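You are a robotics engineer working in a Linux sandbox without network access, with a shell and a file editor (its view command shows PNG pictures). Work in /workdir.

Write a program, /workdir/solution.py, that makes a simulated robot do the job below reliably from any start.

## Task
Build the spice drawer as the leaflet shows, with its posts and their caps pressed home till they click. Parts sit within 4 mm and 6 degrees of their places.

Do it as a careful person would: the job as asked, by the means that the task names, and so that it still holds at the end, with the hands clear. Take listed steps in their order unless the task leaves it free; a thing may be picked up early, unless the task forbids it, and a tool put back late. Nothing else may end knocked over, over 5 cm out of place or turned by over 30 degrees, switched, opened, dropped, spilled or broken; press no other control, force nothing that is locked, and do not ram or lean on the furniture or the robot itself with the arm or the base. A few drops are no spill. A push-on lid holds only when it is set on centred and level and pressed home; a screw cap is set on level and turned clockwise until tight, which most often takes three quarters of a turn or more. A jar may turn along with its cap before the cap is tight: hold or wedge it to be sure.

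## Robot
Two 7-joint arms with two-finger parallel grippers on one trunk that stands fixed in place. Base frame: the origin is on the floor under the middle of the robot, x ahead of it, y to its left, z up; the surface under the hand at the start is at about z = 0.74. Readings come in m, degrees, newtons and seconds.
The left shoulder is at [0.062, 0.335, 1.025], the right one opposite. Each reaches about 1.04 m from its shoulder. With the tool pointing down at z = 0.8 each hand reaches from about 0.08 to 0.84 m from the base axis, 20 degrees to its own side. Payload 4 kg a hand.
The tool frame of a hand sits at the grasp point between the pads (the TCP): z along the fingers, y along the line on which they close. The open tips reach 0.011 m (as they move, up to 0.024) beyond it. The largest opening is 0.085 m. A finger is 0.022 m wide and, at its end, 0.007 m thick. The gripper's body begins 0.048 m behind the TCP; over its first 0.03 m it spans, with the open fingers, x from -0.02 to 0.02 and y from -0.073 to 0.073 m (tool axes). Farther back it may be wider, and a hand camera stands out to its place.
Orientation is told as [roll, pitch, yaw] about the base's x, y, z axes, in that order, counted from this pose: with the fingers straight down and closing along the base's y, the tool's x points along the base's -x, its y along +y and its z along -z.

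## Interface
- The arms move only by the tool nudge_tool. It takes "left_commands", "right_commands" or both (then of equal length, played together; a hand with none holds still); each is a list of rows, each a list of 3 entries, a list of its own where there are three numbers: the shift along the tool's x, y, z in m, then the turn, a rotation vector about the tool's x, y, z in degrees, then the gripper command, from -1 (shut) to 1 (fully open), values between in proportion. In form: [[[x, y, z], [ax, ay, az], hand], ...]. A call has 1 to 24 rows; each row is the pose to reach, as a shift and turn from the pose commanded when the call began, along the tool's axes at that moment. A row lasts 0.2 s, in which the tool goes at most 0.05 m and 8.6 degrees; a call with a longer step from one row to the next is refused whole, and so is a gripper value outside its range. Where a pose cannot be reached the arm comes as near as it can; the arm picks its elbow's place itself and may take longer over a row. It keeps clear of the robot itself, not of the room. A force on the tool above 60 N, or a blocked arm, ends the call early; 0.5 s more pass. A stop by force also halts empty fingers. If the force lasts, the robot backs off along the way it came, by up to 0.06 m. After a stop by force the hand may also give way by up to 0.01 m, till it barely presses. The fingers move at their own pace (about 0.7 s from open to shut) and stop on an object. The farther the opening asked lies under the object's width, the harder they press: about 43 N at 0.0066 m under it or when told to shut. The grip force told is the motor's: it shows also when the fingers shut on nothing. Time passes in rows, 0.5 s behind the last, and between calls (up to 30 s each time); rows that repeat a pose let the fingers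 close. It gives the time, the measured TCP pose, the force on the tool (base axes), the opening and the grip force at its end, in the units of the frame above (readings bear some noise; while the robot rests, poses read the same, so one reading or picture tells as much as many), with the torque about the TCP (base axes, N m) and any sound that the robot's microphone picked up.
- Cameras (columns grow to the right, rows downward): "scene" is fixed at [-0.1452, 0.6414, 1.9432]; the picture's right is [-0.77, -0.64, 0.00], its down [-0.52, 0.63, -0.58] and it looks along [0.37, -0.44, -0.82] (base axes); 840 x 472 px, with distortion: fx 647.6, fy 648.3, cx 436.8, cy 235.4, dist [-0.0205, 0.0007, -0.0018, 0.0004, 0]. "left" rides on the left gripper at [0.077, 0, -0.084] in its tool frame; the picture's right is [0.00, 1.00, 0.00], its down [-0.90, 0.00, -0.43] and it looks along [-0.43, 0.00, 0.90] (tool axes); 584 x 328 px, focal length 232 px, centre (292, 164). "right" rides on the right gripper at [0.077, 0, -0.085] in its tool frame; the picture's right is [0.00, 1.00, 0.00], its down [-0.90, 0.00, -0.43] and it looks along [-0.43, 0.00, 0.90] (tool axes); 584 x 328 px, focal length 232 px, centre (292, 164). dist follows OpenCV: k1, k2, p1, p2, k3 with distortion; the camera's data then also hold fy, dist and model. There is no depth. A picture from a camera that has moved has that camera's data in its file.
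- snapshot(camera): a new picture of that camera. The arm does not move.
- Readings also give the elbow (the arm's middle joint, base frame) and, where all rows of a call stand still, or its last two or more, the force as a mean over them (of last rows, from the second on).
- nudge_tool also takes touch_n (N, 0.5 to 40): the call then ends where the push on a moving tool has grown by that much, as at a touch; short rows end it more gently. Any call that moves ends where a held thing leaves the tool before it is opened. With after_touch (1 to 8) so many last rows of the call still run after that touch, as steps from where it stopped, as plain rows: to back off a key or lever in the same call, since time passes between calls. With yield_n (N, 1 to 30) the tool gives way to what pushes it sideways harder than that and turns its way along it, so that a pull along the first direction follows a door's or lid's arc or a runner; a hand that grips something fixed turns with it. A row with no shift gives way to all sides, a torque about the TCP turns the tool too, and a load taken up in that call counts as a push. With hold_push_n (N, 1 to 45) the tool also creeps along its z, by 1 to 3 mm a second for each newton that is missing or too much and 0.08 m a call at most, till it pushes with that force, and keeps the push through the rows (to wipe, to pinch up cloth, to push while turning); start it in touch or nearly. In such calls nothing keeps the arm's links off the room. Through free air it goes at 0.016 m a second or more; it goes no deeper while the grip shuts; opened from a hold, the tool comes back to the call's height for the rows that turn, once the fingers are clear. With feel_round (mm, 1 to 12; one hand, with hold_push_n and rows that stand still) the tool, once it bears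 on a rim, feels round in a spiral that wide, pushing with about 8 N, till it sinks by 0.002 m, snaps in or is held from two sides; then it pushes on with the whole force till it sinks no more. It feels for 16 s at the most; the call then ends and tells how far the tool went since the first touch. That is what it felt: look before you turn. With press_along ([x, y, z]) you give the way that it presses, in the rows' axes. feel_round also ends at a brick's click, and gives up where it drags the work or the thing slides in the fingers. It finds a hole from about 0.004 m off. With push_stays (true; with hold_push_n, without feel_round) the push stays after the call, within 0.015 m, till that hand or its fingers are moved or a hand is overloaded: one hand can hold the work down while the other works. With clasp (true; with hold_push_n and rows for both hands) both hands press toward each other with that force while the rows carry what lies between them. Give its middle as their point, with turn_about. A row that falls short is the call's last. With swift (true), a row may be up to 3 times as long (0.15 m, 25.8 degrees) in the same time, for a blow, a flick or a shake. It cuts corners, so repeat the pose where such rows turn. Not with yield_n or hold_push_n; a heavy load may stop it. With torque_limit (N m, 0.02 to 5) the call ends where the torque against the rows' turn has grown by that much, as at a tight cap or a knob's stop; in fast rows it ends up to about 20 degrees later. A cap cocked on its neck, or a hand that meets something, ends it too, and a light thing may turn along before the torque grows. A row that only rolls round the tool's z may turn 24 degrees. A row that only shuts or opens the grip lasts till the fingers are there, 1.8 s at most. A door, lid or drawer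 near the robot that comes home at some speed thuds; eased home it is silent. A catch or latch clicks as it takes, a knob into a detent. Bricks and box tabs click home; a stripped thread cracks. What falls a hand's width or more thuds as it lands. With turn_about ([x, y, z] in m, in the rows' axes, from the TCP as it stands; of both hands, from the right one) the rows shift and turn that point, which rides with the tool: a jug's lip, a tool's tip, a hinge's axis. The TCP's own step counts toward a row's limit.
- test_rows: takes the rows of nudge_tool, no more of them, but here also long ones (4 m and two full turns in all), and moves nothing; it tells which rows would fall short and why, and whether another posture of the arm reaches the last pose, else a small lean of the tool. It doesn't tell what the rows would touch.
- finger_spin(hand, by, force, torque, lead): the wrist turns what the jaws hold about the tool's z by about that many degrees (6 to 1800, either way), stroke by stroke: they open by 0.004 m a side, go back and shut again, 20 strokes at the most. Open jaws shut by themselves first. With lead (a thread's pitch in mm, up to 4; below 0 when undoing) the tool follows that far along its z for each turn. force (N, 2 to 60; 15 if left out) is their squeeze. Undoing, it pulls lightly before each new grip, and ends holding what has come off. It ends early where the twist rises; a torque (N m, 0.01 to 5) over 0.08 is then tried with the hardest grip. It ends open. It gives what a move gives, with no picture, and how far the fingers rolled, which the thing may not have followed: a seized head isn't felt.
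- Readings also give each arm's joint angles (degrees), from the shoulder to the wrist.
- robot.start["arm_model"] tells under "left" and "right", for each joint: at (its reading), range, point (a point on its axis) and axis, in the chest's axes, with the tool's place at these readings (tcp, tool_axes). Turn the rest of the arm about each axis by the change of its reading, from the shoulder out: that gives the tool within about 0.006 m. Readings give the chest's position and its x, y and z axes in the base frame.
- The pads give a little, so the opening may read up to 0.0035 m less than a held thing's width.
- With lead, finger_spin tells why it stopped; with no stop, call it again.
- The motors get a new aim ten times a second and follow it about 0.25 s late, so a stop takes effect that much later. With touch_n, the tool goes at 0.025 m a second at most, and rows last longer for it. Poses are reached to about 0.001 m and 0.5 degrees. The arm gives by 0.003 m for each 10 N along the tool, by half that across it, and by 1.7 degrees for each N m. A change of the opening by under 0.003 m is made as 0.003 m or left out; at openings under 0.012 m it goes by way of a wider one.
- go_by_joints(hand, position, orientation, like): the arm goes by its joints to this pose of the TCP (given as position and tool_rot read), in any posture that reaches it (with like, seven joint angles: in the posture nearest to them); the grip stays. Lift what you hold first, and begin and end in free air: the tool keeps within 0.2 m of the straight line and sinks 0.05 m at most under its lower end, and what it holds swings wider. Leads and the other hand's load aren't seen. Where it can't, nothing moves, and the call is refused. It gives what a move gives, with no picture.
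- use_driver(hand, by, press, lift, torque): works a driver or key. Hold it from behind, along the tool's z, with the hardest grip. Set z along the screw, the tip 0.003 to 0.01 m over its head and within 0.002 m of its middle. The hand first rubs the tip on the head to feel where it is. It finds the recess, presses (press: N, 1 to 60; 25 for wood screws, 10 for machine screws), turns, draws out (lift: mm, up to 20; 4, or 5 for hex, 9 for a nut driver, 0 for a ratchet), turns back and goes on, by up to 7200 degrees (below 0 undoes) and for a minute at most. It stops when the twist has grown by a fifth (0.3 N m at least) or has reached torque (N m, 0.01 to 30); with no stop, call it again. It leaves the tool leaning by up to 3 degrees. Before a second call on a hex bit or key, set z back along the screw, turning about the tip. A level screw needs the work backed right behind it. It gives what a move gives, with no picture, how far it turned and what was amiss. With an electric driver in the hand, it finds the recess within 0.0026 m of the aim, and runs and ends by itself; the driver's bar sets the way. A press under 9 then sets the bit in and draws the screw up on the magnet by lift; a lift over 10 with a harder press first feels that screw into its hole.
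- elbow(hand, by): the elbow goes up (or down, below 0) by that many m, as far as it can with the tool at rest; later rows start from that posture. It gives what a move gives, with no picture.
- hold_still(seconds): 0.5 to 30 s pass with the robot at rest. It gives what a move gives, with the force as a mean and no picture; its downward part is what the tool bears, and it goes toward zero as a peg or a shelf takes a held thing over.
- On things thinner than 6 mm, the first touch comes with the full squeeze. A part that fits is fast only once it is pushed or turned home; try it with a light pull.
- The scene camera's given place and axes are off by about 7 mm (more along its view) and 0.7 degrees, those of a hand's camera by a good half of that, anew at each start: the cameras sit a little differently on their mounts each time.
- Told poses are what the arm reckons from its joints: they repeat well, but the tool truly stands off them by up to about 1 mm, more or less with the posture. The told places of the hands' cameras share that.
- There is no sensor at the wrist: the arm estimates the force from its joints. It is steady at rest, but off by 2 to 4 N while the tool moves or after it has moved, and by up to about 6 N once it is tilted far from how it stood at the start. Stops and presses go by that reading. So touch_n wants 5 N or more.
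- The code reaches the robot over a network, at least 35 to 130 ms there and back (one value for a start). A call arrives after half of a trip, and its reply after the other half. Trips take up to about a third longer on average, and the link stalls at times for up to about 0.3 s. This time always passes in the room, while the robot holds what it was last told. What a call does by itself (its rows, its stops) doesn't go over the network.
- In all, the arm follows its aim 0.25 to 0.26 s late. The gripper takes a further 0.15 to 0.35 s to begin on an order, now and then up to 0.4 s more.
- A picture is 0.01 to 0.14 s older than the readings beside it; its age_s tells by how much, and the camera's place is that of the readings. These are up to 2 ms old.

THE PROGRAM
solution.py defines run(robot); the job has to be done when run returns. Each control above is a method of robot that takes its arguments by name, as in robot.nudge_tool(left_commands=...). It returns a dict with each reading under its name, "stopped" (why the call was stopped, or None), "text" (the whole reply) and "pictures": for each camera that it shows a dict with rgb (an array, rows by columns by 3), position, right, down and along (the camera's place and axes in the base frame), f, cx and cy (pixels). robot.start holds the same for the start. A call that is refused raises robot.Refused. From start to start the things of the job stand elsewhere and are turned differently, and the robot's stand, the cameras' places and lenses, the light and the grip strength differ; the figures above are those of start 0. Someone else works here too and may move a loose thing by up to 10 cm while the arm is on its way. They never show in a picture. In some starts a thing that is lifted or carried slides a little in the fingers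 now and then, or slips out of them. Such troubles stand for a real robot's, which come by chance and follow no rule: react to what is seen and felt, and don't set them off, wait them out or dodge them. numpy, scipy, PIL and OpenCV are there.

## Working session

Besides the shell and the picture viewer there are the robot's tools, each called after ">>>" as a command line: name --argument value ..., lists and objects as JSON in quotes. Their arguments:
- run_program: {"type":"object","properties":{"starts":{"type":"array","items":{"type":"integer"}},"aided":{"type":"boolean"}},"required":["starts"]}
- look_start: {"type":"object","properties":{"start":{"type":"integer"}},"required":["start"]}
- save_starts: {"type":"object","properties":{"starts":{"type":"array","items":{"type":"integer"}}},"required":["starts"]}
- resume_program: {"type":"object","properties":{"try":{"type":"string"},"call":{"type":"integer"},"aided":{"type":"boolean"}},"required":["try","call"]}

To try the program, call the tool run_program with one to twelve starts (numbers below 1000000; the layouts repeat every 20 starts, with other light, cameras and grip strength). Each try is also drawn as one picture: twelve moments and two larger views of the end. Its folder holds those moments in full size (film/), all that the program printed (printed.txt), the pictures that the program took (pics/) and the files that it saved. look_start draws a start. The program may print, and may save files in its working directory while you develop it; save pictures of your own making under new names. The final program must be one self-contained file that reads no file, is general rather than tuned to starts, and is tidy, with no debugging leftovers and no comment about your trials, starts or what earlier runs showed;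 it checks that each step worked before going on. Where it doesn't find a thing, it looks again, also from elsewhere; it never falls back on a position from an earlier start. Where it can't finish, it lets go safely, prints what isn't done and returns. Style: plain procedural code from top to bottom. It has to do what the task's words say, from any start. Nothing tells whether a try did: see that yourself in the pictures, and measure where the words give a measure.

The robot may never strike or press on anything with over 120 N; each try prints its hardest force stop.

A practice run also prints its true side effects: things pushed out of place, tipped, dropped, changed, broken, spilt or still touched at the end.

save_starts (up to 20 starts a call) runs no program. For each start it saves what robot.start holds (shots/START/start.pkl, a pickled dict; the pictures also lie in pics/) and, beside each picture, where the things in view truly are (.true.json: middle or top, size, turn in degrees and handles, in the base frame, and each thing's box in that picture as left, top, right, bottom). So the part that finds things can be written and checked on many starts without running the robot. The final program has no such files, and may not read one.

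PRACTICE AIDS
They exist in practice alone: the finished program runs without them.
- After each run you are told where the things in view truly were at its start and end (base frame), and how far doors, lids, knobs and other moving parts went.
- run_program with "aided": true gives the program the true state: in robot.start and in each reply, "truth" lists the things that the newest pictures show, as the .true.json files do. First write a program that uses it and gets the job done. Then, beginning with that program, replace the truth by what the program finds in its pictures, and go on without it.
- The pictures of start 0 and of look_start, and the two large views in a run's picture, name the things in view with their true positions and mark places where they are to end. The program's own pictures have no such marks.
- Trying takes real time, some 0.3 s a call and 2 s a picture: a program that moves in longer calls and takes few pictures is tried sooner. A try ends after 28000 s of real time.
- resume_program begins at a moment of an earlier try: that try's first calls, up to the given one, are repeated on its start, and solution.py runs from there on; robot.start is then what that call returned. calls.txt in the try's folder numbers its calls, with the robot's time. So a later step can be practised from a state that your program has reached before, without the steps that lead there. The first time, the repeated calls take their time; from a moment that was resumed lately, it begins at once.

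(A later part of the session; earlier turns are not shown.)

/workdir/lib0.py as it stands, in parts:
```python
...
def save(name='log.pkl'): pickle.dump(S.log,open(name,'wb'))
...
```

View /workdir/o.png

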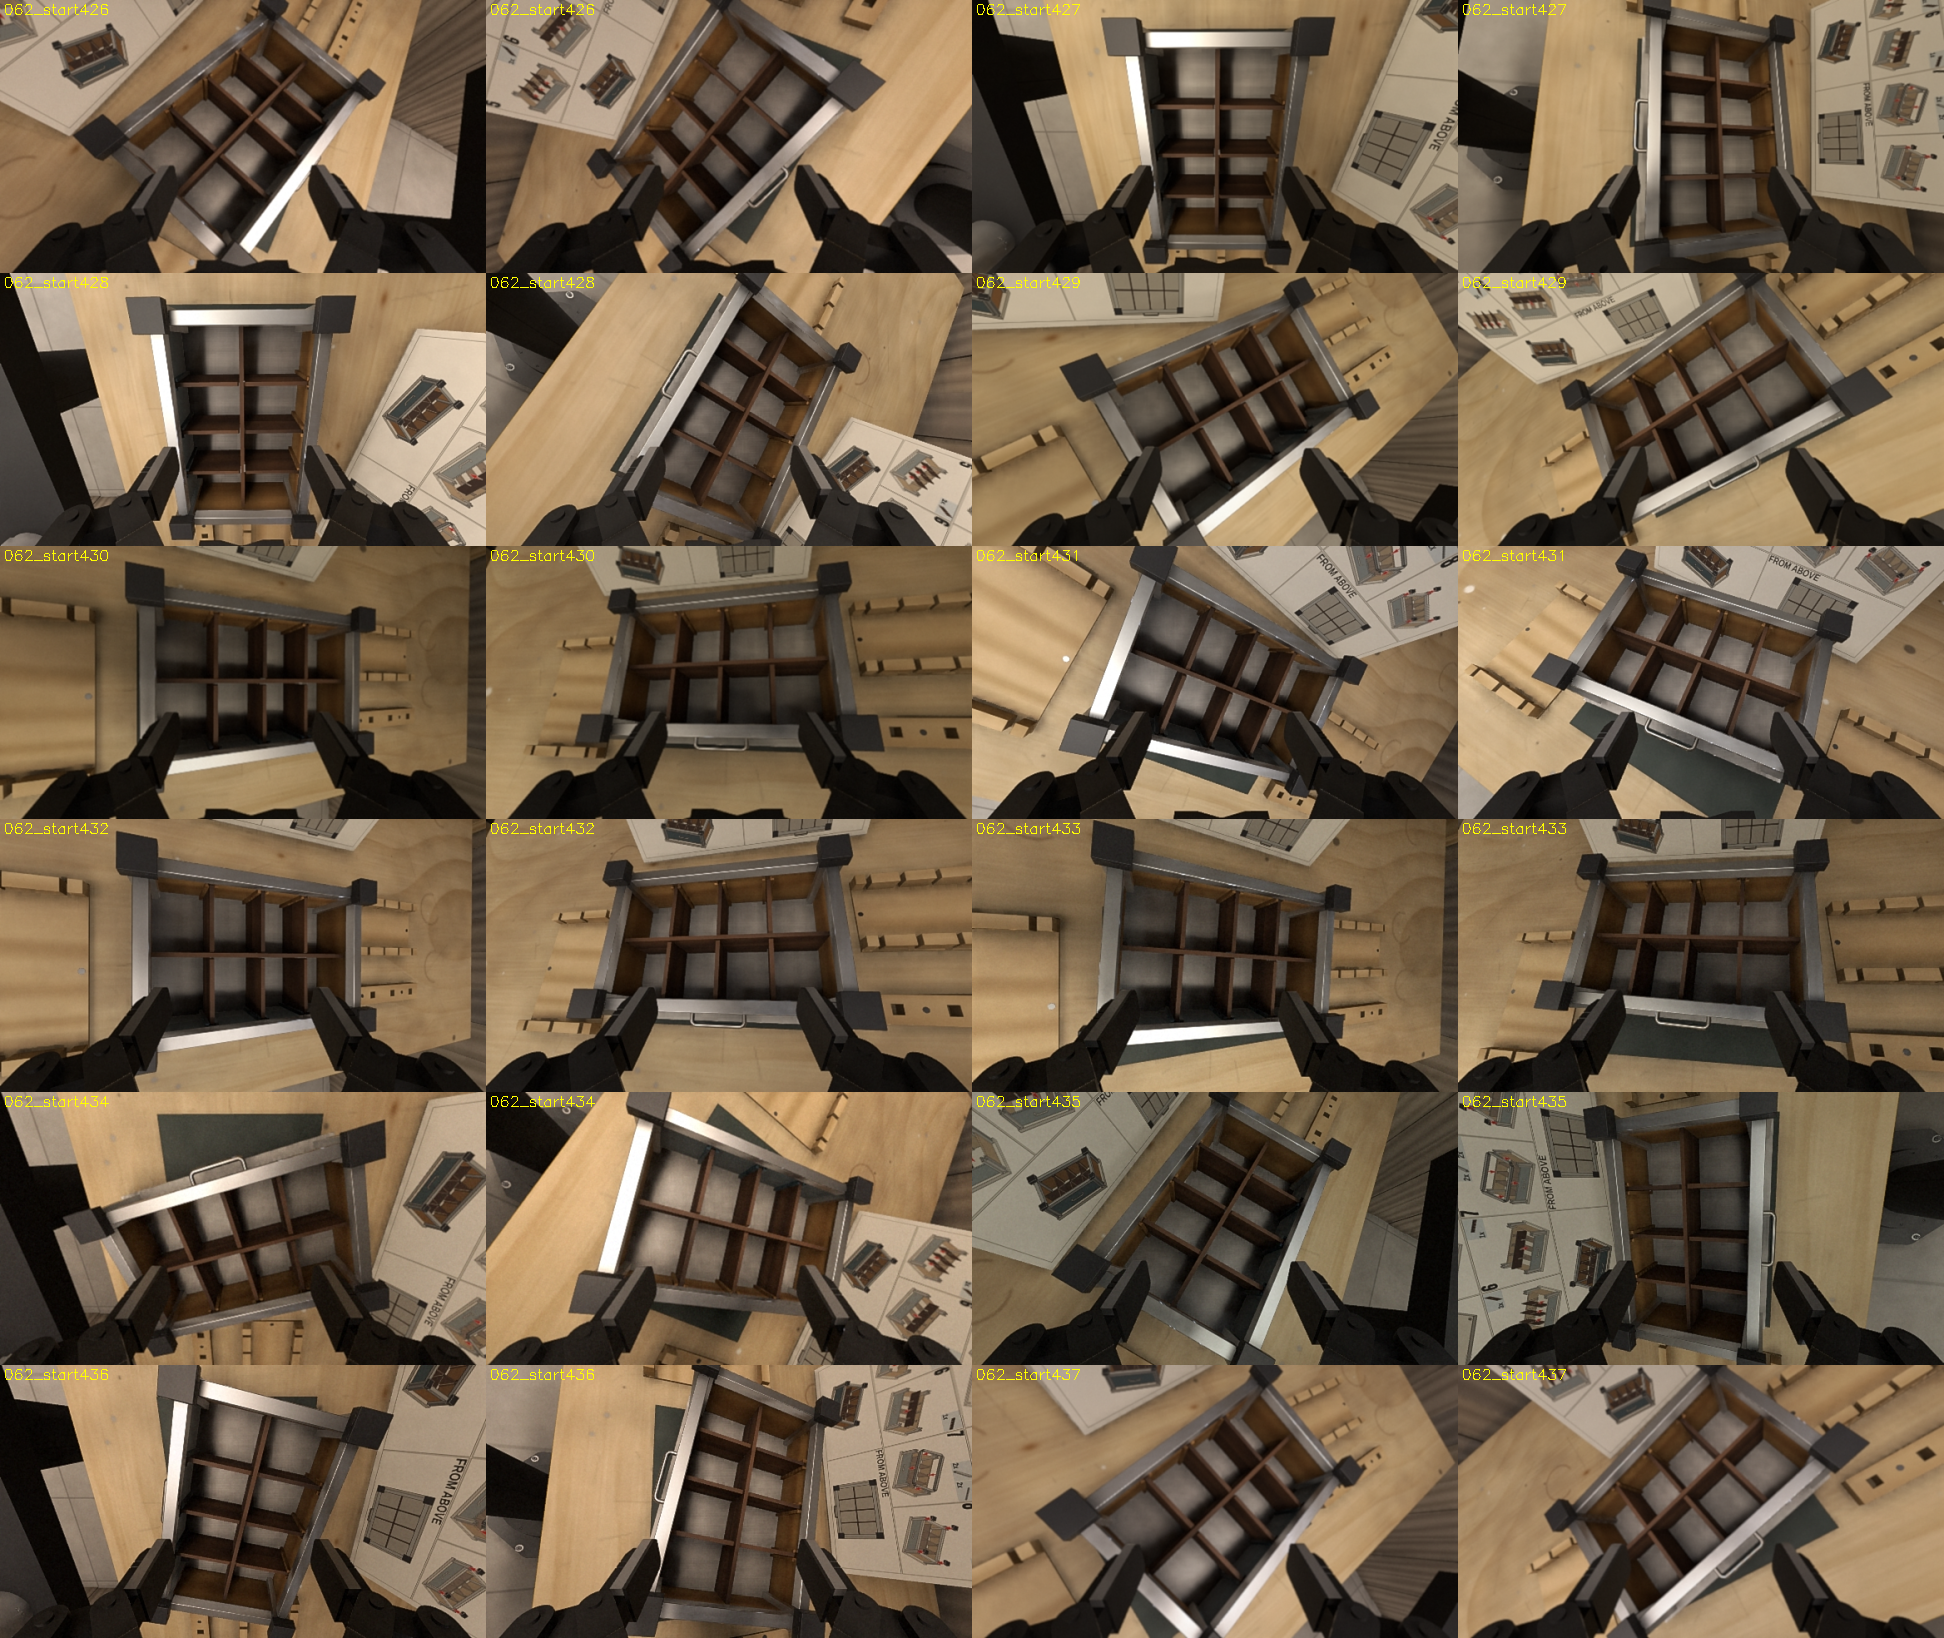

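```bash
cd /workdir && python3 -c "
from PIL import Image,ImageDraw
n=['123_left','140_right','142_right','144_right','147_right','149_right','151_right','153_right','563_right','565_right','578_right','580_right','595_right','650_left','658_right','660_right']
o=Image.new('RGB',(4*480,4*270))
for i,f in enumerate(n):
    im=Image.open('runs/062_start434/pics/%s.png'%f).resize((480,270)); ImageDraw.Draw(im).text((4,4),f,fill='yellow'); o.paste(im,(i%4*480,i//4*270))
o.save('o.png')"
```

```text
(no output)
```

View /workdir/o.png

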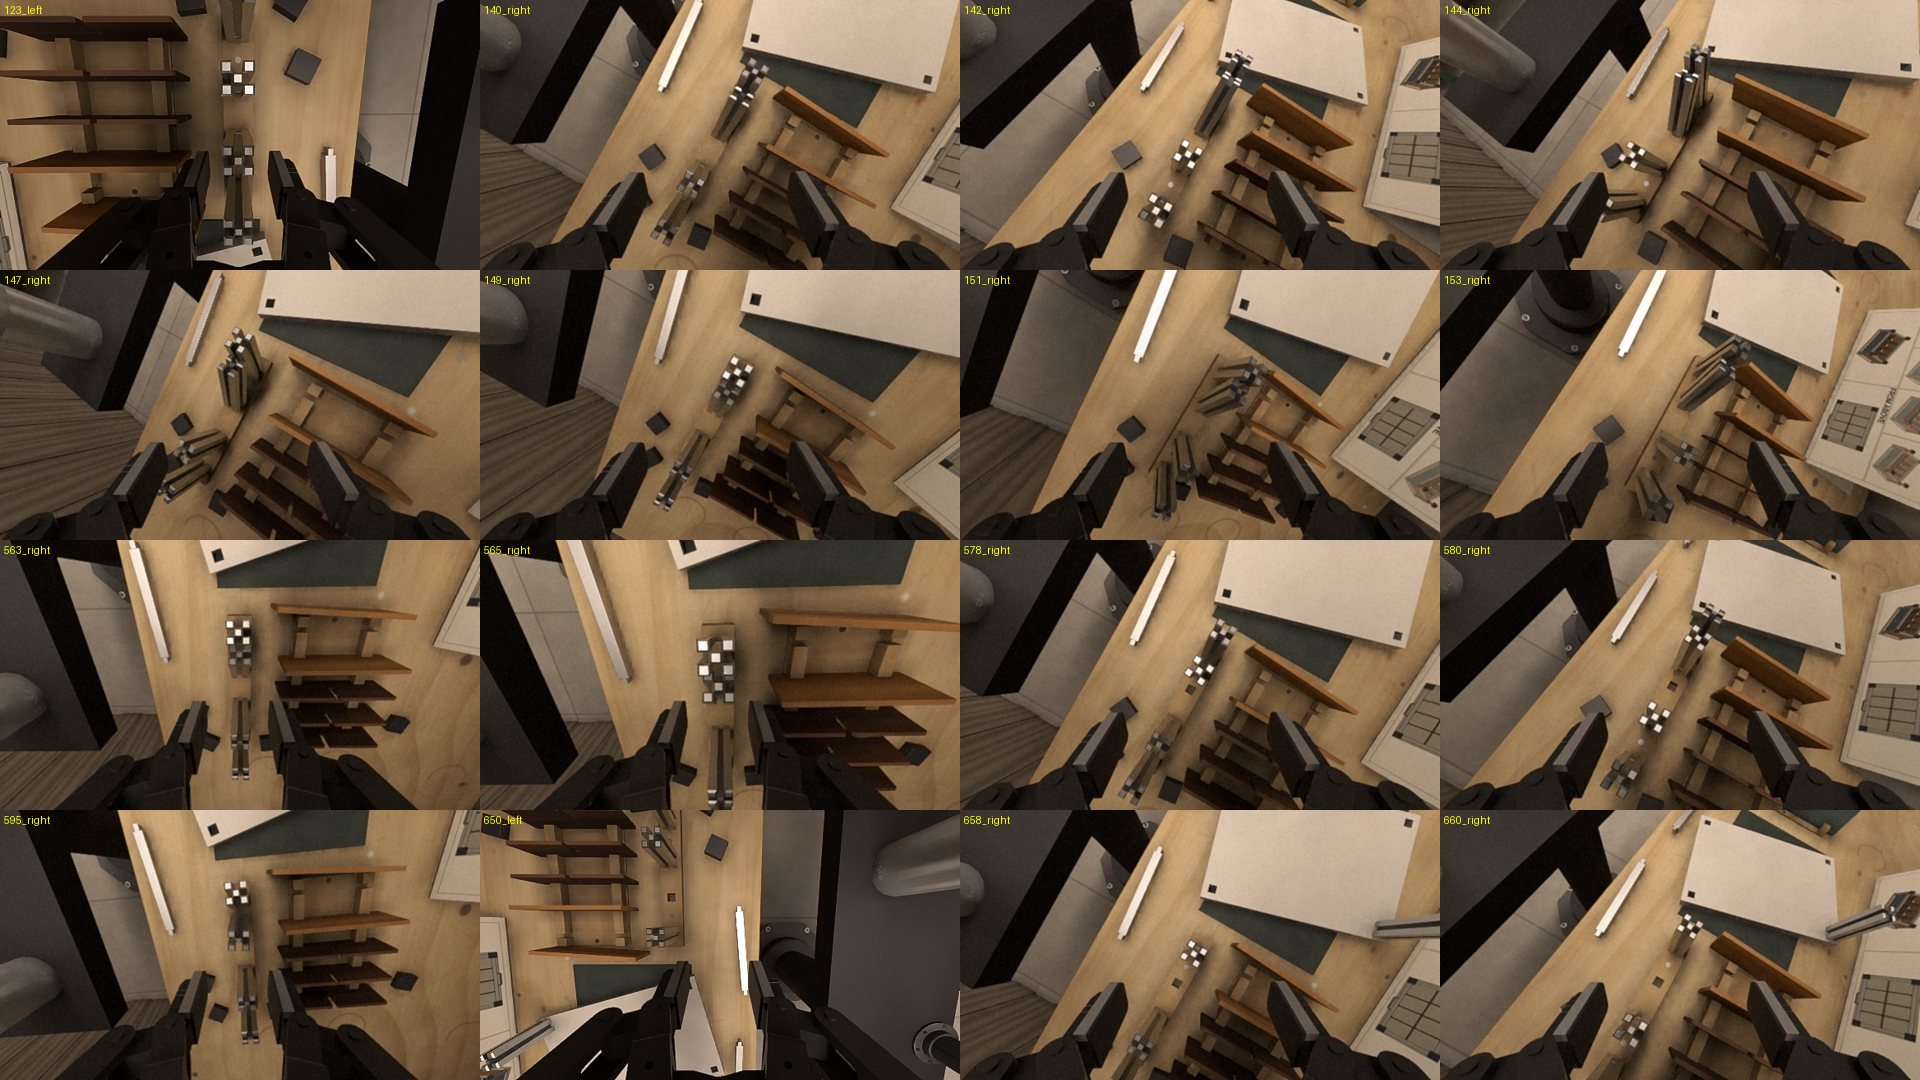

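```bash
cd /workdir && cat lint.py final.py; sed -n '1580p;1588p;1610p' solution.py; cat src/c_*.py; sed -n 120,290p src/d_finding.py
```

```text
import ast,builtins,sys
src=open('solution.py').read(); t=ast.parse(src)
names={n.id for n in ast.walk(t) if isinstance(n,ast.Name) and isinstance(n.ctx,ast.Load)}
defs={n.id for n in ast.walk(t) if isinstance(n,ast.Name) and isinstance(n.ctx,ast.Store)}|{n.name for n in ast.walk(t) if isinstance(n,(ast.FunctionDef,ast.ClassDef))}|{a.arg for n in ast.walk(t) if isinstance(n,ast.arguments) for a in n.args+[x for x in (n.vararg,n.kwarg) if x]}|{(a.asname or a.name) for n in ast.walk(t) if isinstance(n,(ast.Import,ast.ImportFrom)) for a in n.names}|{n.name for n in ast.walk(t) if isinstance(n,ast.ExceptHandler)}
top={n.name for n in t.body if isinstance(n,ast.FunctionDef)}|{x.id for n in t.body if isinstance(n,ast.Assign) for x in ast.walk(n) if isinstance(x,ast.Name) and isinstance(x.ctx,ast.Store)}
print('undefined',names-defs-set(dir(builtins))); print('unused',top-names)
fn={n.name for n in t.body if isinstance(n,ast.FunctionDef)}
for f in t.body:
    if isinstance(f,ast.FunctionDef):
        loc={n.id for n in ast.walk(f) if isinstance(n,ast.Name) and isinstance(n.ctx,ast.Store)}|{a.arg for a in f.args.args}
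        if loc&fn: print('shadow',f.name,loc&fn)
# builds the deliverable: src without the debugging statements
import ast,glob,sys
s=''.join(open(f).read() for f in sorted(glob.glob('src/[a-y]_*.py')))
lines=s.split('\n'); drop=set()
for n in ast.walk(ast.parse(s)):
    if isinstance(n,ast.Expr) and isinstance(n.value,ast.Call) and getattr(n.value.func,'id','') in('debug','note','checkpoint'):
        drop|=set(range(n.lineno-1,n.end_lineno))
    if isinstance(n,ast.FunctionDef) and n.name=='debug':
        drop|=set(range(n.lineno-3,n.end_lineno))
out='\n'.join(l for i,l in enumerate(lines) if i not in drop)
t=ast.parse(out)
open('final_solution.py','w').write(out)
if 'go' in sys.argv: open('solution.py','w').write(out)
for f in ast.walk(t):
    if isinstance(f,ast.FunctionDef):
        st={n.id for n in ast.walk(f) if isinstance(n,ast.Name) and isinstance(n.ctx,ast.Store)}|{a.arg for a in f.args.args}
        ld={n.id for n in ast.walk(f) if isinstance(n,ast.Name) and isinstance(n.ctx,ast.Load)}
        if st-ld-{'_'}: print('unused in',f.name,st-ld-{'_'})
names={n.id for n in ast.walk(t) if isinstance(n,ast.Name) and isinstance(n.ctx,ast.Load)}
for n in t.body:
    if isinstance(n,ast.FunctionDef) and n.name not in names|{'run'}: print('unused function',n.name)
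    if isinstance(n,ast.Assign):
        for m in ast.walk(n.targets[0]):
            if isinstance(m,ast.Name) and m.id not in names: print('unused constant',m.id)
print('long lines:',[i+1 for i,l in enumerate(out.split('\n')) if len(l)>120])
print(len(out.split('\n')),'lines')
    walls = [(kind, pick_options(part), place) for kind, places in STEPS[1:4] for part in loose(kind)[:1] for place in places]
        plans = [cheapest(with_room(placings(options, site @ place), room_at_goal, obstacles(drawer_before(kind, site))))
        cost = max(strain_at(hand, tool) for tool in (raised(start, 0.14), start, shifted(start, shift))) + 6 * abs(lean)


# ---------------------------------------------------------------- pictures


def edge_field(rgb):
    """For each pixel, an edge's normal as (cos, sin) of twice its angle, scaled by its clarity."""
    smooth = cv2.GaussianBlur(np.log(rgb + 25), (0, 0), 0.7)
    across = cv2.Sobel(smooth, cv2.CV_32F, 1, 0) / 8
    down = cv2.Sobel(smooth, cv2.CV_32F, 0, 1) / 8
    xx, xy, yy = (across * across).sum(2), (across * down).sum(2), (down * down).sum(2)
    floor = max(10 * np.median(xx + yy), 0.025 ** 2)
    return np.dstack([xx - yy, 2 * xy]) / (xx + yy + floor)[..., None]


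def make_view(hand, picture):
    told = np.eye(4)
    axes = np.column_stack([picture["right"], picture["down"], picture["along"]])
    told[:3, :3], told[:3, 3] = Rotation.from_matrix(axes).as_matrix(), picture["position"]
    rgb = np.asarray(picture["rgb"], np.float32)
    world.last_view[hand] = SimpleNamespace(
        hand=hand, told=told, focal=picture["f"], centre=np.array([picture["cx"], picture["cy"]]) - 0.5,
        rgb=rgb, edges=edge_field(rgb), tool=measured(hand),
        hands=[(measured(each), hand_boxes(opening_of(each))[:11 if each == hand else None])
               for each in HANDS])
    return world.last_view[hand]


def take_view(hand):
    return make_view(hand, world.robot.snapshot(camera=hand)["pictures"][hand])


def camera_of(view):
    return view.told @ world.camera_fix[view.hand]


def project(view, points):
    """Pixels of points, and their depths."""
    local = transform(inverse(camera_of(view)), points)
    depth = np.maximum(local[:, 2], MM)
    return local[:, :2] / depth[:, None] * view.focal + view.centre, depth


def sample(image, pixels, interpolation=cv2.INTER_LINEAR):
    return cv2.remap(image, pixels.astype(np.float32), None, interpolation)


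def in_picture(view, pixels, margin=3):
    height, width = view.rgb.shape[:2]
    return ((pixels > margin) & (pixels < [width - 1 - margin, height - 1 - margin])).all(-1)


def hidden(view, points, blockers):
    """Which points lie behind one of the blockers (pose, boxes) or behind a hand."""
    result = np.zeros(len(points), bool)
    for place, boxes in [*blockers, *view.hands]:
        into = inverse(place)
        start = transform(into, points)
        ray = transform(into, camera_of(view)[:3, 3]) - start + 1e-9
        low = (boxes[:, 0] + 0.1 * MM - start[:, None]) / ray[:, None]
        high = (boxes[:, 1] - 0.1 * MM - start[:, None]) / ray[:, None]
        enter, leave = np.minimum(low, high).max(2), np.maximum(low, high).min(2)
        result |= ((enter < leave) & (leave > 0.004) & (enter < 1)).any(1)
    return result


def visible_edges(view, bodies, blockers):
    """The edge points of the bodies (shape, pose) that the view shows, with their directions."""
    points = np.vstack([transform(place, shape.points) for shape, place in bodies])
    directions = np.vstack([shape.directions @ place[:3, :3].T for shape, place in bodies])
    rays = points - camera_of(view)[:3, 3]
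    rays /= np.linalg.norm(rays, axis=1, keepdims=True)
    pixels, depth = project(view, points)
    keep = in_picture(view, pixels) & (depth > 0.02) & (np.abs((rays * directions).sum(1)) < 0.985)
    points, directions = points[keep], directions[keep]
    keep = ~hidden(view, points, [*blockers, *((place, shape.boxes) for shape, place in bodies)])
    return points[keep], directions[keep]


def edge_geometry(view, points, directions, frame):
    """Pixels and normals of edge points, and how the pixels follow a small move of the frame."""
    pixels, depth = project(view, points)
    axes = camera_of(view)[:3, :3].T
    slope = (pixels - view.centre) / view.focal
    follow_point = (axes[:2] - slope[:, :, None] * axes[2]) * (view.focal / depth)[:, None, None]
    tangents = np.einsum("nij,nj->ni", follow_point, directions)
    tangents /= np.linalg.norm(tangents, axis=1, keepdims=True)
    by_shift = follow_point @ frame[:3, :3]
    by_turn = np.cross(transform(inverse(frame), points)[:, None], by_shift) * np.pi / 180
    return pixels, tangents[:, ::-1] * [1, -1], np.concatenate([by_shift, by_turn], axis=2)


def edge_support(view, pixels, normals):
    """How clearly the picture has an edge with that normal there, from -1 to 1."""
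    field = sample(view.edges, pixels)
    return (field[..., 0] * (normals[:, 0] ** 2 - normals[:, 1] ** 2)
            + field[..., 1] * 2 * normals[:, 0] * normals[:, 1])


def edge_offsets(view, pixels, normals, radius):
    """How far along its normal the nearest clear edge lies from each pixel, and a weight."""
    steps = np.arange(-radius - 1, radius + 1.01, 0.5)
    line = pixels[:, None] + steps[:, None] * normals[:, None]
    tangents = (normals[:, ::-1] * [1, -1])[:, None]
    profile = sum(sample(view.rgb, line + side * tangents, cv2.INTER_CUBIC) for side in (-1, 0, 1))
    slope = np.linalg.norm(profile[:, 2:] - profile[:, :-2], axis=2)
    before, here, after = slope[:, :-2], slope[:, 1:-1], slope[:, 2:]
    support = edge_support(view, line[:, 2:-2].transpose(1, 0, 2), normals).T
    merit = (here >= before) & (here >= after)
    merit = merit * np.maximum(support, 0) * np.exp(-0.5 * (steps[2:-2] / radius) ** 2) * here ** 0.5
    rows, best = np.arange(len(pixels)), merit.argmax(1)
    before, here, after = before[rows, best], here[rows, best], after[rows, best]
    offsets = steps[2:-2][best] + 0.25 * (before - after) / np.minimum(before - 2 * here + after, -1e-6)
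    return np.clip(offsets, -radius, radius), np.maximum(support[rows, best], 0) * (merit[rows, best] > 0)


def moved_by(frame, step):
    """The motion in the base frame that moves frame by step (shift and turn along its axes)."""
    return frame @ pose(step[:3], step[3:]) @ inverse(frame)


def sweep(bodies, frame, views, blockers, spans, count):
    """Distinct steps of the frame, within the spans, that put many edge points on edges."""
    seen = [(view, *visible_edges(view, bodies, blockers)) for view in views]
    seen = [(view, *edge_geometry(view, points, directions, frame))
            for view, points, directions in seen if len(points)]
    if not seen or not any(spans):
        return []
    pace = np.sqrt(np.vstack([(jacobian ** 2).sum(1) for *_, jacobian in seen]).mean(0))
    sizes = np.ceil(np.array(spans) * pace / 1.1)
    while np.prod(2 * sizes + 1) > 20000:
        sizes = np.ceil(sizes * 0.9 - 0.3 * (sizes > 1))
    axes = [np.linspace(-span, span, int(2 * size + 1)) for span, size in zip(spans, sizes)]
    steps = np.stack(np.meshgrid(*axes), axis=-1).reshape(-1, 6).astype(np.float32)
    total = np.zeros(len(steps))
    for view, pixels, normals, jacobian in seen:
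        shifts = (steps @ jacobian.reshape(-1, 6).T.astype(np.float32)).reshape(len(steps), -1, 2)
        total += edge_support(view, shifts + pixels.astype(np.float32), normals).sum(1)
    peaks = []
    for _ in range(count):
        peaks.append(steps[total.argmax()].astype(float))
        total[np.linalg.norm((steps - peaks[-1]) * pace, axis=1) < 2.5] = -np.inf
    return peaks


def refine(bodies, frame, views, blockers, first, spread):
    """Move the bodies by a first step of the frame, then onto the nearest edges, held by spread."""
    motion = moved_by(frame, first)
    bodies, frame = [(shape, motion @ place) for shape, place in bodies], motion @ frame
    seen = [(view, *visible_edges(view, bodies, blockers)) for view in views]
    seen = [entry for entry in seen if len(entry[1])]
    stiffness, step, hits = np.diag(1 / np.array(spread) ** 2), np.zeros(6), []
    for radius in (2.5, 2, 1.5, 1.5, 1.5):
        matrix, vector, hits, now = stiffness.copy(), -stiffness @ step, [], moved_by(frame, step)
        for view, points, directions in seen:
            pixels, normals, jacobian = edge_geometry(
                view, transform(now, points), directions @ now[:3, :3].T, now @ frame)
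            offsets, weights = edge_offsets(view, pixels, normals, radius)
            hits += list((weights > 0.25) & (np.abs(offsets) < 0.9))
            weights = weights / (1 + (offsets / (0.35 * radius)) ** 2)
            rows = np.einsum("ni,nij->nj", normals, jacobian)
            matrix += rows.T @ (rows * weights[:, None])
            vector += rows.T @ (offsets * weights)
        step = step + np.linalg.solve(matrix, vector)
    return SimpleNamespace(motion=moved_by(frame, step) @ motion, share=sum(hits) / max(len(hits), 1),
                           count=len(hits), merit=sum(hits) - 0.35 * len(hits))


def fit(bodies, frame, views, blockers, spans, spread, guesses=2):
    """The motion that makes the edges of the bodies (shape, pose) match the views.

    The frame is searched within the spans, but a match away from where the bodies are
    thought to be has to be clearly better. Also tells the share of edge points on edges.
    """
    near = refine(bodies, frame, views, blockers, np.zeros(6), spread)
    near.merit += 3 + 0.03 * near.count
    others = [refine(bodies, frame, views, blockers, step, spread)
              for step in sweep(bodies, frame, views, blockers, spans, guesses)]
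    return max([near, *others], key=lambda result: result.merit)


def fit_camera(hand, views, bottom):
    """Find how the camera sits on its mount, together with the pose of the bottom it sees."""
    shape = SHAPES["bottom"]
    stiffness = np.diag(1 / np.array([6 * MM] * 3 + [0.7] * 3 + [0.05, 0.05, 1e-6, 1e-3, 1e-3, 10]) ** 2)
    for radius in (10, 8, 6, 4, 3, 2, 1.5, 1.5, 1.5):
        fix = world.camera_fix[hand]
        matrix, hits = stiffness.copy(), []
        vector = -stiffness @ np.concatenate([fix[:3, 3], turn_of(fix), np.zeros(6)])
        for view in views:
            points, directions = visible_edges(view, [(shape, bottom)], [])
            top = transform(inverse(bottom), points)[:, 2] > -0.1 * MM
            if not top.any():
                continue
            pixels, normals, by_bottom = edge_geometry(view, points[top], directions[top], bottom)
            by_camera = -edge_geometry(view, points[top], directions[top], camera_of(view))[2]
            offsets, weights = edge_offsets(view, pixels, normals, radius)
            hits.append((weights > 0.25) & (np.abs(offsets) < 0.6))
            weights = weights / (1 + (offsets / (0.3 * radius)) ** 2)
            rows = np.einsum("ni,nij->nj", normals, np.concatenate([by_camera, by_bottom], axis=2))
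            matrix += rows.T @ (rows * weights[:, None])
            vector += rows.T @ (offsets * weights)
        step = np.linalg.solve(matrix, vector)
        world.camera_fix[hand] = fix @ pose(step[:3], step[3:6])
        bottom = bottom @ pose(step[6:9], step[9:])
    return bottom, np.concatenate(hits).mean() if hits else 0.0

def nearest_views(views, point, count=8):
    views = [view for view in views if in_picture(view, project(view, point[None])[0], -40)[0]]
    return sorted(views, key=lambda view: np.linalg.norm(view.told[:3, 3] - point))[:count]


def refit(part, views, spans, *ignored):
    """Correct a loose part's pose; spans are along it, across it, up, and about the vertical."""
    middle = middle_of(part)
    radius = np.linalg.norm(part.shape.high - part.shape.low) / 2
    frame = flat_pose(*middle, yaw_of(part.place))
    result = fit([(part.shape, part.place)], frame, nearest_views(views, middle), blockers_but(part, *ignored),
                 [*spans[:3], 0, 0, np.degrees(spans[3] / radius)],
                 [3 * MM, 3 * MM, MM if spans[2] else 1e-5, 0.01, 0.01, 3])
    result.place = result.motion @ part.place
    return result


def overlaps(shape, place, margin):
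    """Whether a part would be inside a known one, grown by the margin."""
    core = np.clip(shape.outline, shape.low + 2 * MM, shape.high - 2 * MM)
    return any((box_distance(transform(inverse(other.place) @ place, core), other.shape.boxes).min(1)
                < margin).mean() > 0.1 for other in world.parts)


def find_upright(kind, views, region):
    """Add the parts of a kind that stand as they are laid out to the known ones, the others to the lost."""
    shape, doubtful = SHAPES[kind], [SimpleNamespace(share=0, place=world.parts[0].place)]
    for _, place in likely_places(kind, views, region):
        if len(loose(kind)) == COUNTS[kind] or overlaps(shape, place, 4 * MM):
            continue
        fits = [refit(new_part(kind, place @ pose(turn=(0, 0, turn))), views, np.array([6, 2, 3, 2]) * MM)
                for turn in ((0, 180) if kind in ("front", "back") else (0,))]
        best = max(fits, key=lambda result: result.merit)
        debug(kind, best.share, best.count, best.place[:3, 3], yaw_of(best.place))
        if best.share < 0.45:
            doubtful.append(best)
            continue
        low = best.place[2, 3] + shape.low[2]
        floor = min(floors_of(kind), key=lambda height: abs(height - low))
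        world.parts.append(new_part(kind, raised(best.place, floor - low)))
        if floor == RACK_Z:
            world.fixed.append(rack_under(world.parts[-1]))
    hint = max(doubtful, key=lambda result: result.share).place
    world.lost += [new_part(kind, hint) for _ in range(COUNTS[kind] - len(loose(kind)))]


def region_round(point, reach):
    return np.array([point[:2] - reach, point[:2] + reach])


def looking_at(point, distance, heading, tilt):
    """The tool pose whose camera looks at the point."""
    tool = tool_pose((0, 0, 0), heading, tilt)
    return shifted(tool, point - tool[:3, :3] @ (CAMERA_IN_TOOL + distance * CAMERA_VIEW))


def within_reach(hand, tool):
    """This pose, or one as near to it as the arm reaches with ease."""
    for _ in range(15):
        if strain_at(hand, tool) < 3:
            break
        tool = shifted(tool, 0.02 * unit((world.arms[hand][0] + [0.35, 0, 0] - tool[:3, 3]) * [1, 1, 0]))
    return tool


def look_from(hand, tool):
    travel(hand, within_reach(hand, tool))
    return take_view(hand)


def look_round(hand, point):
    """Views of a point on the table, from above and from all sides."""
    cloud, views = obstacles(world.parts), []
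    for lean in [(0, 0, 0)] + [(20 * np.cos(way), 20 * np.sin(way), 0) for way in np.arange(6) * np.pi / 3]:
        choices = []
        for heading in range(0, 360, 30):
            wanted = pose((*point[:2], TABLE_Z), lean) @ looking_at(np.zeros(3), 0.32, heading, 25)
            tool = within_reach(hand, raised(wanted, world.ceiling - SAFE_Z))
            choices.append((strain_at(hand, tool) + 25 * gap_between(wanted, tool)[0]
                            + gap_between(world.aim[hand], tool)[1] / 60, tool))
        for cost, tool in sorted(choices, key=lambda choice: choice[0]):
            if np.isfinite(cost) and clearance(tool, WIDE_OPEN, cloud) > 0.014 and arm_gap(hand, tool) > 0.16:
                views.append(look_from(hand, tool))
                break
    return views


def resting_pose(hand):
    return tool_pose((0.48 if holds(hand) else 0.33, 0.5 * SIDE[hand], 1.08), -110 * SIDE[hand], 0)


def go_to_rest(hand):
    if gap_between(world.aim[hand], resting_pose(hand))[0] > 2 * MM:
        travel(hand, resting_pose(hand))


def find_bottom(hand):
    for x, y in (0.58, 0), (0.5, 0.15), (0.5, -0.15), (0.68, -0.1), (0.68, 0.1):
        point = np.array([x, y, TABLE_Z])
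        view = look_from(hand, looking_at(point, 0.4, -90 * SIDE[hand], 25))
        pixels = cv2.blur(view.rgb, (15, 15)).reshape(-1, 3)
        world.white[hand] = np.median(pixels[pixels.min(1) >= np.quantile(pixels.min(1), 0.94)], axis=0)
        for _, place in likely_places("bottom", [view], region_round(point, 0.36))[:2]:
            share = refit(new_part("bottom", place), [view], np.array([8, 8, 18, 4]) * MM).share
            debug("bottom", share, place[:3, 3], yaw_of(place))
            if share > 0.65 - 0.04 * world.troubles:
                return place, view
    raise Trouble("the drawer's bottom is not in sight")


def white_of(views, bottom):
    spots = transform(bottom, np.array([[0.06 * a, 0.04 * b, 0] for a, b in CORNERS]))
    return np.median([sample(view.rgb, project(view, spots)[0][None]) for view in views], axis=(0, 1, 2))


def survey(hand):
    """Look at the bottom from all round and over the hand's half of the table; calibrate."""
    bottom, view = find_bottom(hand)
    middle, side, views = bottom[:3, 3], SIDE[hand], [view]
    for distance, heading, tilt in (0.3, 130, 0), (0.3, 180, 0), (0.36, 90, 45), (0.3, 40, 10), (
            0.32, 0, 45), (0.25, -20, 20):
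        views.append(look_from(hand, looking_at(middle, distance, -heading * side, tilt)))
    for x, y in [(0.12, y) for y in (0.05, 0.2, 0.35, 0.5)] + [(-0.15, y) for y in (0.5, 0.35, 0.2, 0.05)]:
        views.append(look_from(hand, looking_at(middle + [x, y * side, 0], 0.35, -30 * side, 25)))
    go_to_rest(hand)
    world.camera_fix[hand] = np.eye(4)
    bottom = fit_camera(hand, views[:7], bottom)[0]
    bottom, share = fit_camera(hand, views, bottom)
    world.white[hand] = white_of(views[:7], bottom)
    debug(hand, share, bottom[:3, 3], yaw_of(bottom), world.camera_fix[hand][:3, 3] * 1e3)
    if share < 0.62 - 0.06 * world.troubles:
        raise Trouble("the pictures of the drawer's bottom do not agree")
    return bottom, views


def map_table(views, region):
    """Find the bare stretches of the table, and the leaflet that leans behind the bottom."""
    colours, weight = top_view(views, TABLE_Z, region)[1:]
    logs = np.log(cv2.GaussianBlur(colours, (0, 0), 1) + 0.02)
    rough = np.linalg.norm(cv2.morphologyEx(logs, cv2.MORPH_GRADIENT, np.ones((3, 3))), axis=2) > 0.2
    bare = (likeness("table", colours, 1.5) > 0.5) & ~rough & (weight > 0.2)
    specks = cv2.connectedComponentsWithStats(np.uint8(~bare))
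    bare |= specks[2][specks[1], cv2.CC_STAT_AREA] < 60
    world.room = cv2.distanceTransform(np.pad(np.uint8(bare), 1), cv2.DIST_L2, 5)[1:-1, 1:-1] * CELL
    world.region = region

    paper = np.uint8((likeness("bottom", colours, 1.5) > 0.5) & (weight > 0.1))
    bottom = world.parts[0]
    outline = np.int32((transform(bottom.place, bottom.shape.outline)[:, :2] - region[0]) / CELL)
    cv2.fillConvexPoly(paper, cv2.convexHull(outline), 0)
    paper[:, :int(outline[:, 0].mean())] = 0
    paper = cv2.morphologyEx(paper, cv2.MORPH_OPEN, np.ones((11, 11)))
    rows = np.flatnonzero(paper.any(1))
    if len(rows) < 50:
        return
    edge = np.column_stack([paper[rows].argmax(1), rows]) * CELL + region[0]
    quarter = len(edge) // 4
    steps = edge[quarter:] - edge[:-quarter]
    frame = flat_pose(0, 0, TABLE_Z, -np.degrees(np.median(np.arctan2(steps[:, 0], steps[:, 1]))))
    edge = edge @ frame[:2, :2]
    foot = np.median(edge[:, 0])
    along = edge[np.abs(edge[:, 0] - foot) < 12 * MM, 1]
    up, along = (each.ravel() for each in np.meshgrid(
        np.arange(0, 0.32, 0.012), np.arange(along.min() - 0.01, along.max() + 0.02, 0.012)))
    world.fixed.append(transform(frame, np.column_stack([foot + 0.45 * up, along, 0.008 + 0.9 * up])))
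```

```bash
cd /workdir && ls && cmp solution.py fallback_062.py && echo same && awk 'length>120{print FILENAME": "FNR": "length}' src/*.py solution.py
```

```text
a.txt
b.txt
build.py
cal0.py
cal_0_left.pkl
cal_0_right.pkl
ck.py
ck_356.pkl
core.py
dbg.py
dr.py
drop.py
e1.py
ed.py
endm.py
ev.sh
ex1.py
ex10.py
ex11.py
ex12.py
ex2.py
ex3.py
ex4.py
ex5.py
ex6.py
ex7_t.py
ex8_t.py
ex9.py
f0.txt
f1.txt
fa.pkl
fallback_034.py
fallback_041.py
fallback_062.py
fb.pkl
fc.py
fcases.pkl
final.py
final_solution.py
fnd.py
fq.txt
g0.txt
g1.txt
h0.txt
h1.txt
i0.txt
inj.py
inj2.py
inj3.py
kin0.py
lg.py
lib0.py
lint.py
mk7.py
mk8.py
mkck.py
mkres.py
mont.py
o.png
o1.png
o_189.png
o_80-6.png
off.py
pb.py
pics
pm.py
runs
seq.py
shots
show.py
solution.py
src
src_v1
src_v2
src_v3
src_v4
src_v5
src_v6
src_v7
src_v8
start0
summ.py
t1.py
t10.py
t11.py
t2.py
t20.py
t21.py
t22.py
t23.py
t24.py
t25.py
t26.py
t26a.py
t26b.py
t27.py
t3.py
t30.py
t31.py
t32.py
t33.py
t34.py
t35.py
t36.py
t37.py
t38.py
t3b.py
t4.py
t40.py
t41.py
t42.py
t43.py
t44.py
t45.py
t46.py
t47.py
t5.py
t50.py
t51.py
t52.py
t53.py
t54.py
t6.py
t60.py
t61.py
t62.py
t63.py
t64.py
t7.py
t70.py
t71.py
t72.py
t73.py
t74.py
t75.py
t76.py
t77.py
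t78.py
t79.py
t8.py
t80.py
t81.py
t82.py
t83.py
t9.py
tools.py
tr.py
v
vis0.py
w370.pkl
same
src/a_models.py: 230: 124
src/e_planning.py: 480: 126
src/e_planning.py: 488: 121
src/e_planning.py: 511: 121
src/f_handling.py: 36: 124
src/f_handling.py: 61: 148
src/f_handling.py: 138: 147
src/f_handling.py: 325: 142
src/g_main.py: 181: 127
solution.py: 1580: 126
solution.py: 1588: 121
solution.py: 1610: 121
```

```bash
cd /workdir && sed -n 465,525p src/e_planning.py; cat final.py | head -60; sed -n 230p src/a_models.py; sed -n '36p;61p;138p;325p' src/f_handling.py; sed -n 181p src/g_main.py
```

```text
        way = unit(shift)
        plans = [changed(each, shift=shift,
                         cost=each.cost + 50 * abs(np.cross(each.lever, way)[2]) - 20 * each.lever @ way)
                 for each in presses]
        for plan in sorted(plans, key=lambda plan: plan.cost)[:40]:
            goal = shifted(plan.source, shift)
            if strain_at(plan.hand, goal) < 4 and all(
                    may_press(tool, cloud, sag) for tool in line_to(plan.source, goal, 0.012)):
                return plan
    return None


def choose_site():
    """Where the drawer has to be for all walls to be in reach; it stays where it is unless that gains much."""
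    bottom = world.parts[0]
    walls = [(kind, pick_options(part), place) for kind, places in STEPS[1:4] for part in loose(kind)[:1] for place in places]
    cloud = obstacles([part for part in loose() if part.shape.high[2] > 0.03])
    inward = min((side * bottom.place[:3, axis] for side in (-1, 1) for axis in (0, 1)), key=lambda way: way[0])
    sites = []
    for length in np.array([0, 15, 30, 43]) * MM:
        site = shifted(bottom.place, length * inward)
        if sites and box_distance(transform(inverse(site), cloud), bottom.shape.hull).min() < 8 * MM:
            continue
        plans = [cheapest(with_room(placings(options, site @ place), room_at_goal, obstacles(drawer_before(kind, site))))
                 for kind, options, place in walls]
        costs = [plan.cost if plan else 20 for plan in plans]
        debug("  site", length, costs)
        sites.append((sum(max(cost - 3, 0) for cost in costs) + 4 * (length > 0) + 20 * length, site))
        if max(costs, default=0) < 3:
            break
    return min(sites, key=lambda entry: entry[0])[1]


def plan_push():
    """How the open finger tips can push the drawer to its site, from behind an edge of its bottom; or None."""
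    bottom, cloud, plans = world.parts[0], obstacles(world.parts[1:]), []
    offset = (inverse(bottom.place) @ world.site)[:3, 3]
    axis = np.abs(offset).argmax()
    way = np.sign(offset[axis]) * bottom.place[:3, axis]
    edge = bottom.place[:3, 3] - way * bottom.shape.high[axis]
    shift, heading = way * (abs(offset[axis]) + 8 * MM), np.degrees(np.arctan2(way[1], way[0]))
    for hand, lean, flip in product(HANDS, np.radians(range(-10, 36, 5)), (0, 1)):
        behind = 8 * MM + FINGER_HALF_WIDTH * np.cos(lean) + 13 * MM * max(np.tan(lean), 0)
        tips = edge - behind * way + [0, 0, FINGER_HALF_WIDTH * abs(np.sin(lean)) - 13 * MM]
        start = tool_pose(tips, heading + 180 * flip, np.degrees(lean) * (2 * flip - 1))
        start = start @ pose((0, 0, -finger_reach(WIDE_OPEN)))
        cost = max(strain_at(hand, tool) for tool in (raised(start, 0.14), start, shifted(start, shift))) + 6 * abs(lean)
        if cost < 8 and floor_gap(start, WIDE_OPEN) > 0 and all(
                clearance(tool, WIDE_OPEN, cloud) > 4 * MM for tool in (start, shifted(start, shift))):
            plans.append(SimpleNamespace(hand=hand, source=start, shift=shift, cost=cost))
    return cheapest(plans)


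def arm_points(hand, tool):
    """Points along the arm that holds its tool so."""
    shoulder, lengths = world.arms[hand]
    wrist = tool[:3, 3] - lengths[2] * tool[:3, 2]
    elbow = (shoulder + wrist) / 2 + [0, 0.1 * SIDE[hand], 0.25]
    return np.vstack([np.linspace(elbow, wrist, 6), np.linspace(wrist, tool[:3, 3], 6),
                      transform(tool, CAMERA_IN_TOOL)])

# builds the deliverable: src without the debugging statements
import ast,glob,sys
s=''.join(open(f).read() for f in sorted(glob.glob('src/[a-y]_*.py')))
lines=s.split('\n'); drop=set()
for n in ast.walk(ast.parse(s)):
    if isinstance(n,ast.Expr) and isinstance(n.value,ast.Call) and getattr(n.value.func,'id','') in('debug','note','checkpoint'):
        drop|=set(range(n.lineno-1,n.end_lineno))
    if isinstance(n,ast.FunctionDef) and n.name=='debug':
        drop|=set(range(n.lineno-3,n.end_lineno))
out='\n'.join(l for i,l in enumerate(lines) if i not in drop)
t=ast.parse(out)
open('final_solution.py','w').write(out)
if 'go' in sys.argv: open('solution.py','w').write(out)
for f in ast.walk(t):
    if isinstance(f,ast.FunctionDef):
        st={n.id for n in ast.walk(f) if isinstance(n,ast.Name) and isinstance(n.ctx,ast.Store)}|{a.arg for a in f.args.args}
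        ld={n.id for n in ast.walk(f) if isinstance(n,ast.Name) and isinstance(n.ctx,ast.Load)}
        if st-ld-{'_'}: print('unused in',f.name,st-ld-{'_'})
names={n.id for n in ast.walk(t) if isinstance(n,ast.Name) and isinstance(n.ctx,ast.Load)}
for n in t.body:
    if isinstance(n,ast.FunctionDef) and n.name not in names|{'run'}: print('unused function',n.name)
    if isinstance(n,ast.Assign):
        for m in ast.walk(n.targets[0]):
            if isinstance(m,ast.Name) and m.id not in names: print('unused constant',m.id)
print('long lines:',[i+1 for i,l in enumerate(out.split('\n')) if len(l)>120])
print(len(out.split('\n')),'lines')
    print("%6.1f" % world.reading["time"], *(each if isinstance(each, (str, bool)) else np.round(each, 3) for each in what))
    debug("  confirm", part.kind, result.share, result.count, result.merit, (result.place[:3, 3] - part.place[:3, 3]) * 1e3)
    debug("  drawer", views[0].hand, result.share, result.count, (result.motion @ guess @ near - near)[:3, 3] * 1e3, turn_of(result.motion @ guess))
    debug("  hold", result.share, result.count, (inverse(pads) @ result.motion @ pads)[:3, 3] * 1e3, turn_of(inverse(pads) @ result.motion @ pads))
        debug("NOTE drag", part.kind, hand, plan.cost, middle_of(part), plan.shift, plan.lever, heading_of(plan.source), tilt_of(plan.source))
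    debug("BUILD", kind, plan.hand, plan.cost, plan.part.place[:2, 3], "to", target[:2, 3], "heading", heading_of(plan.source),
```

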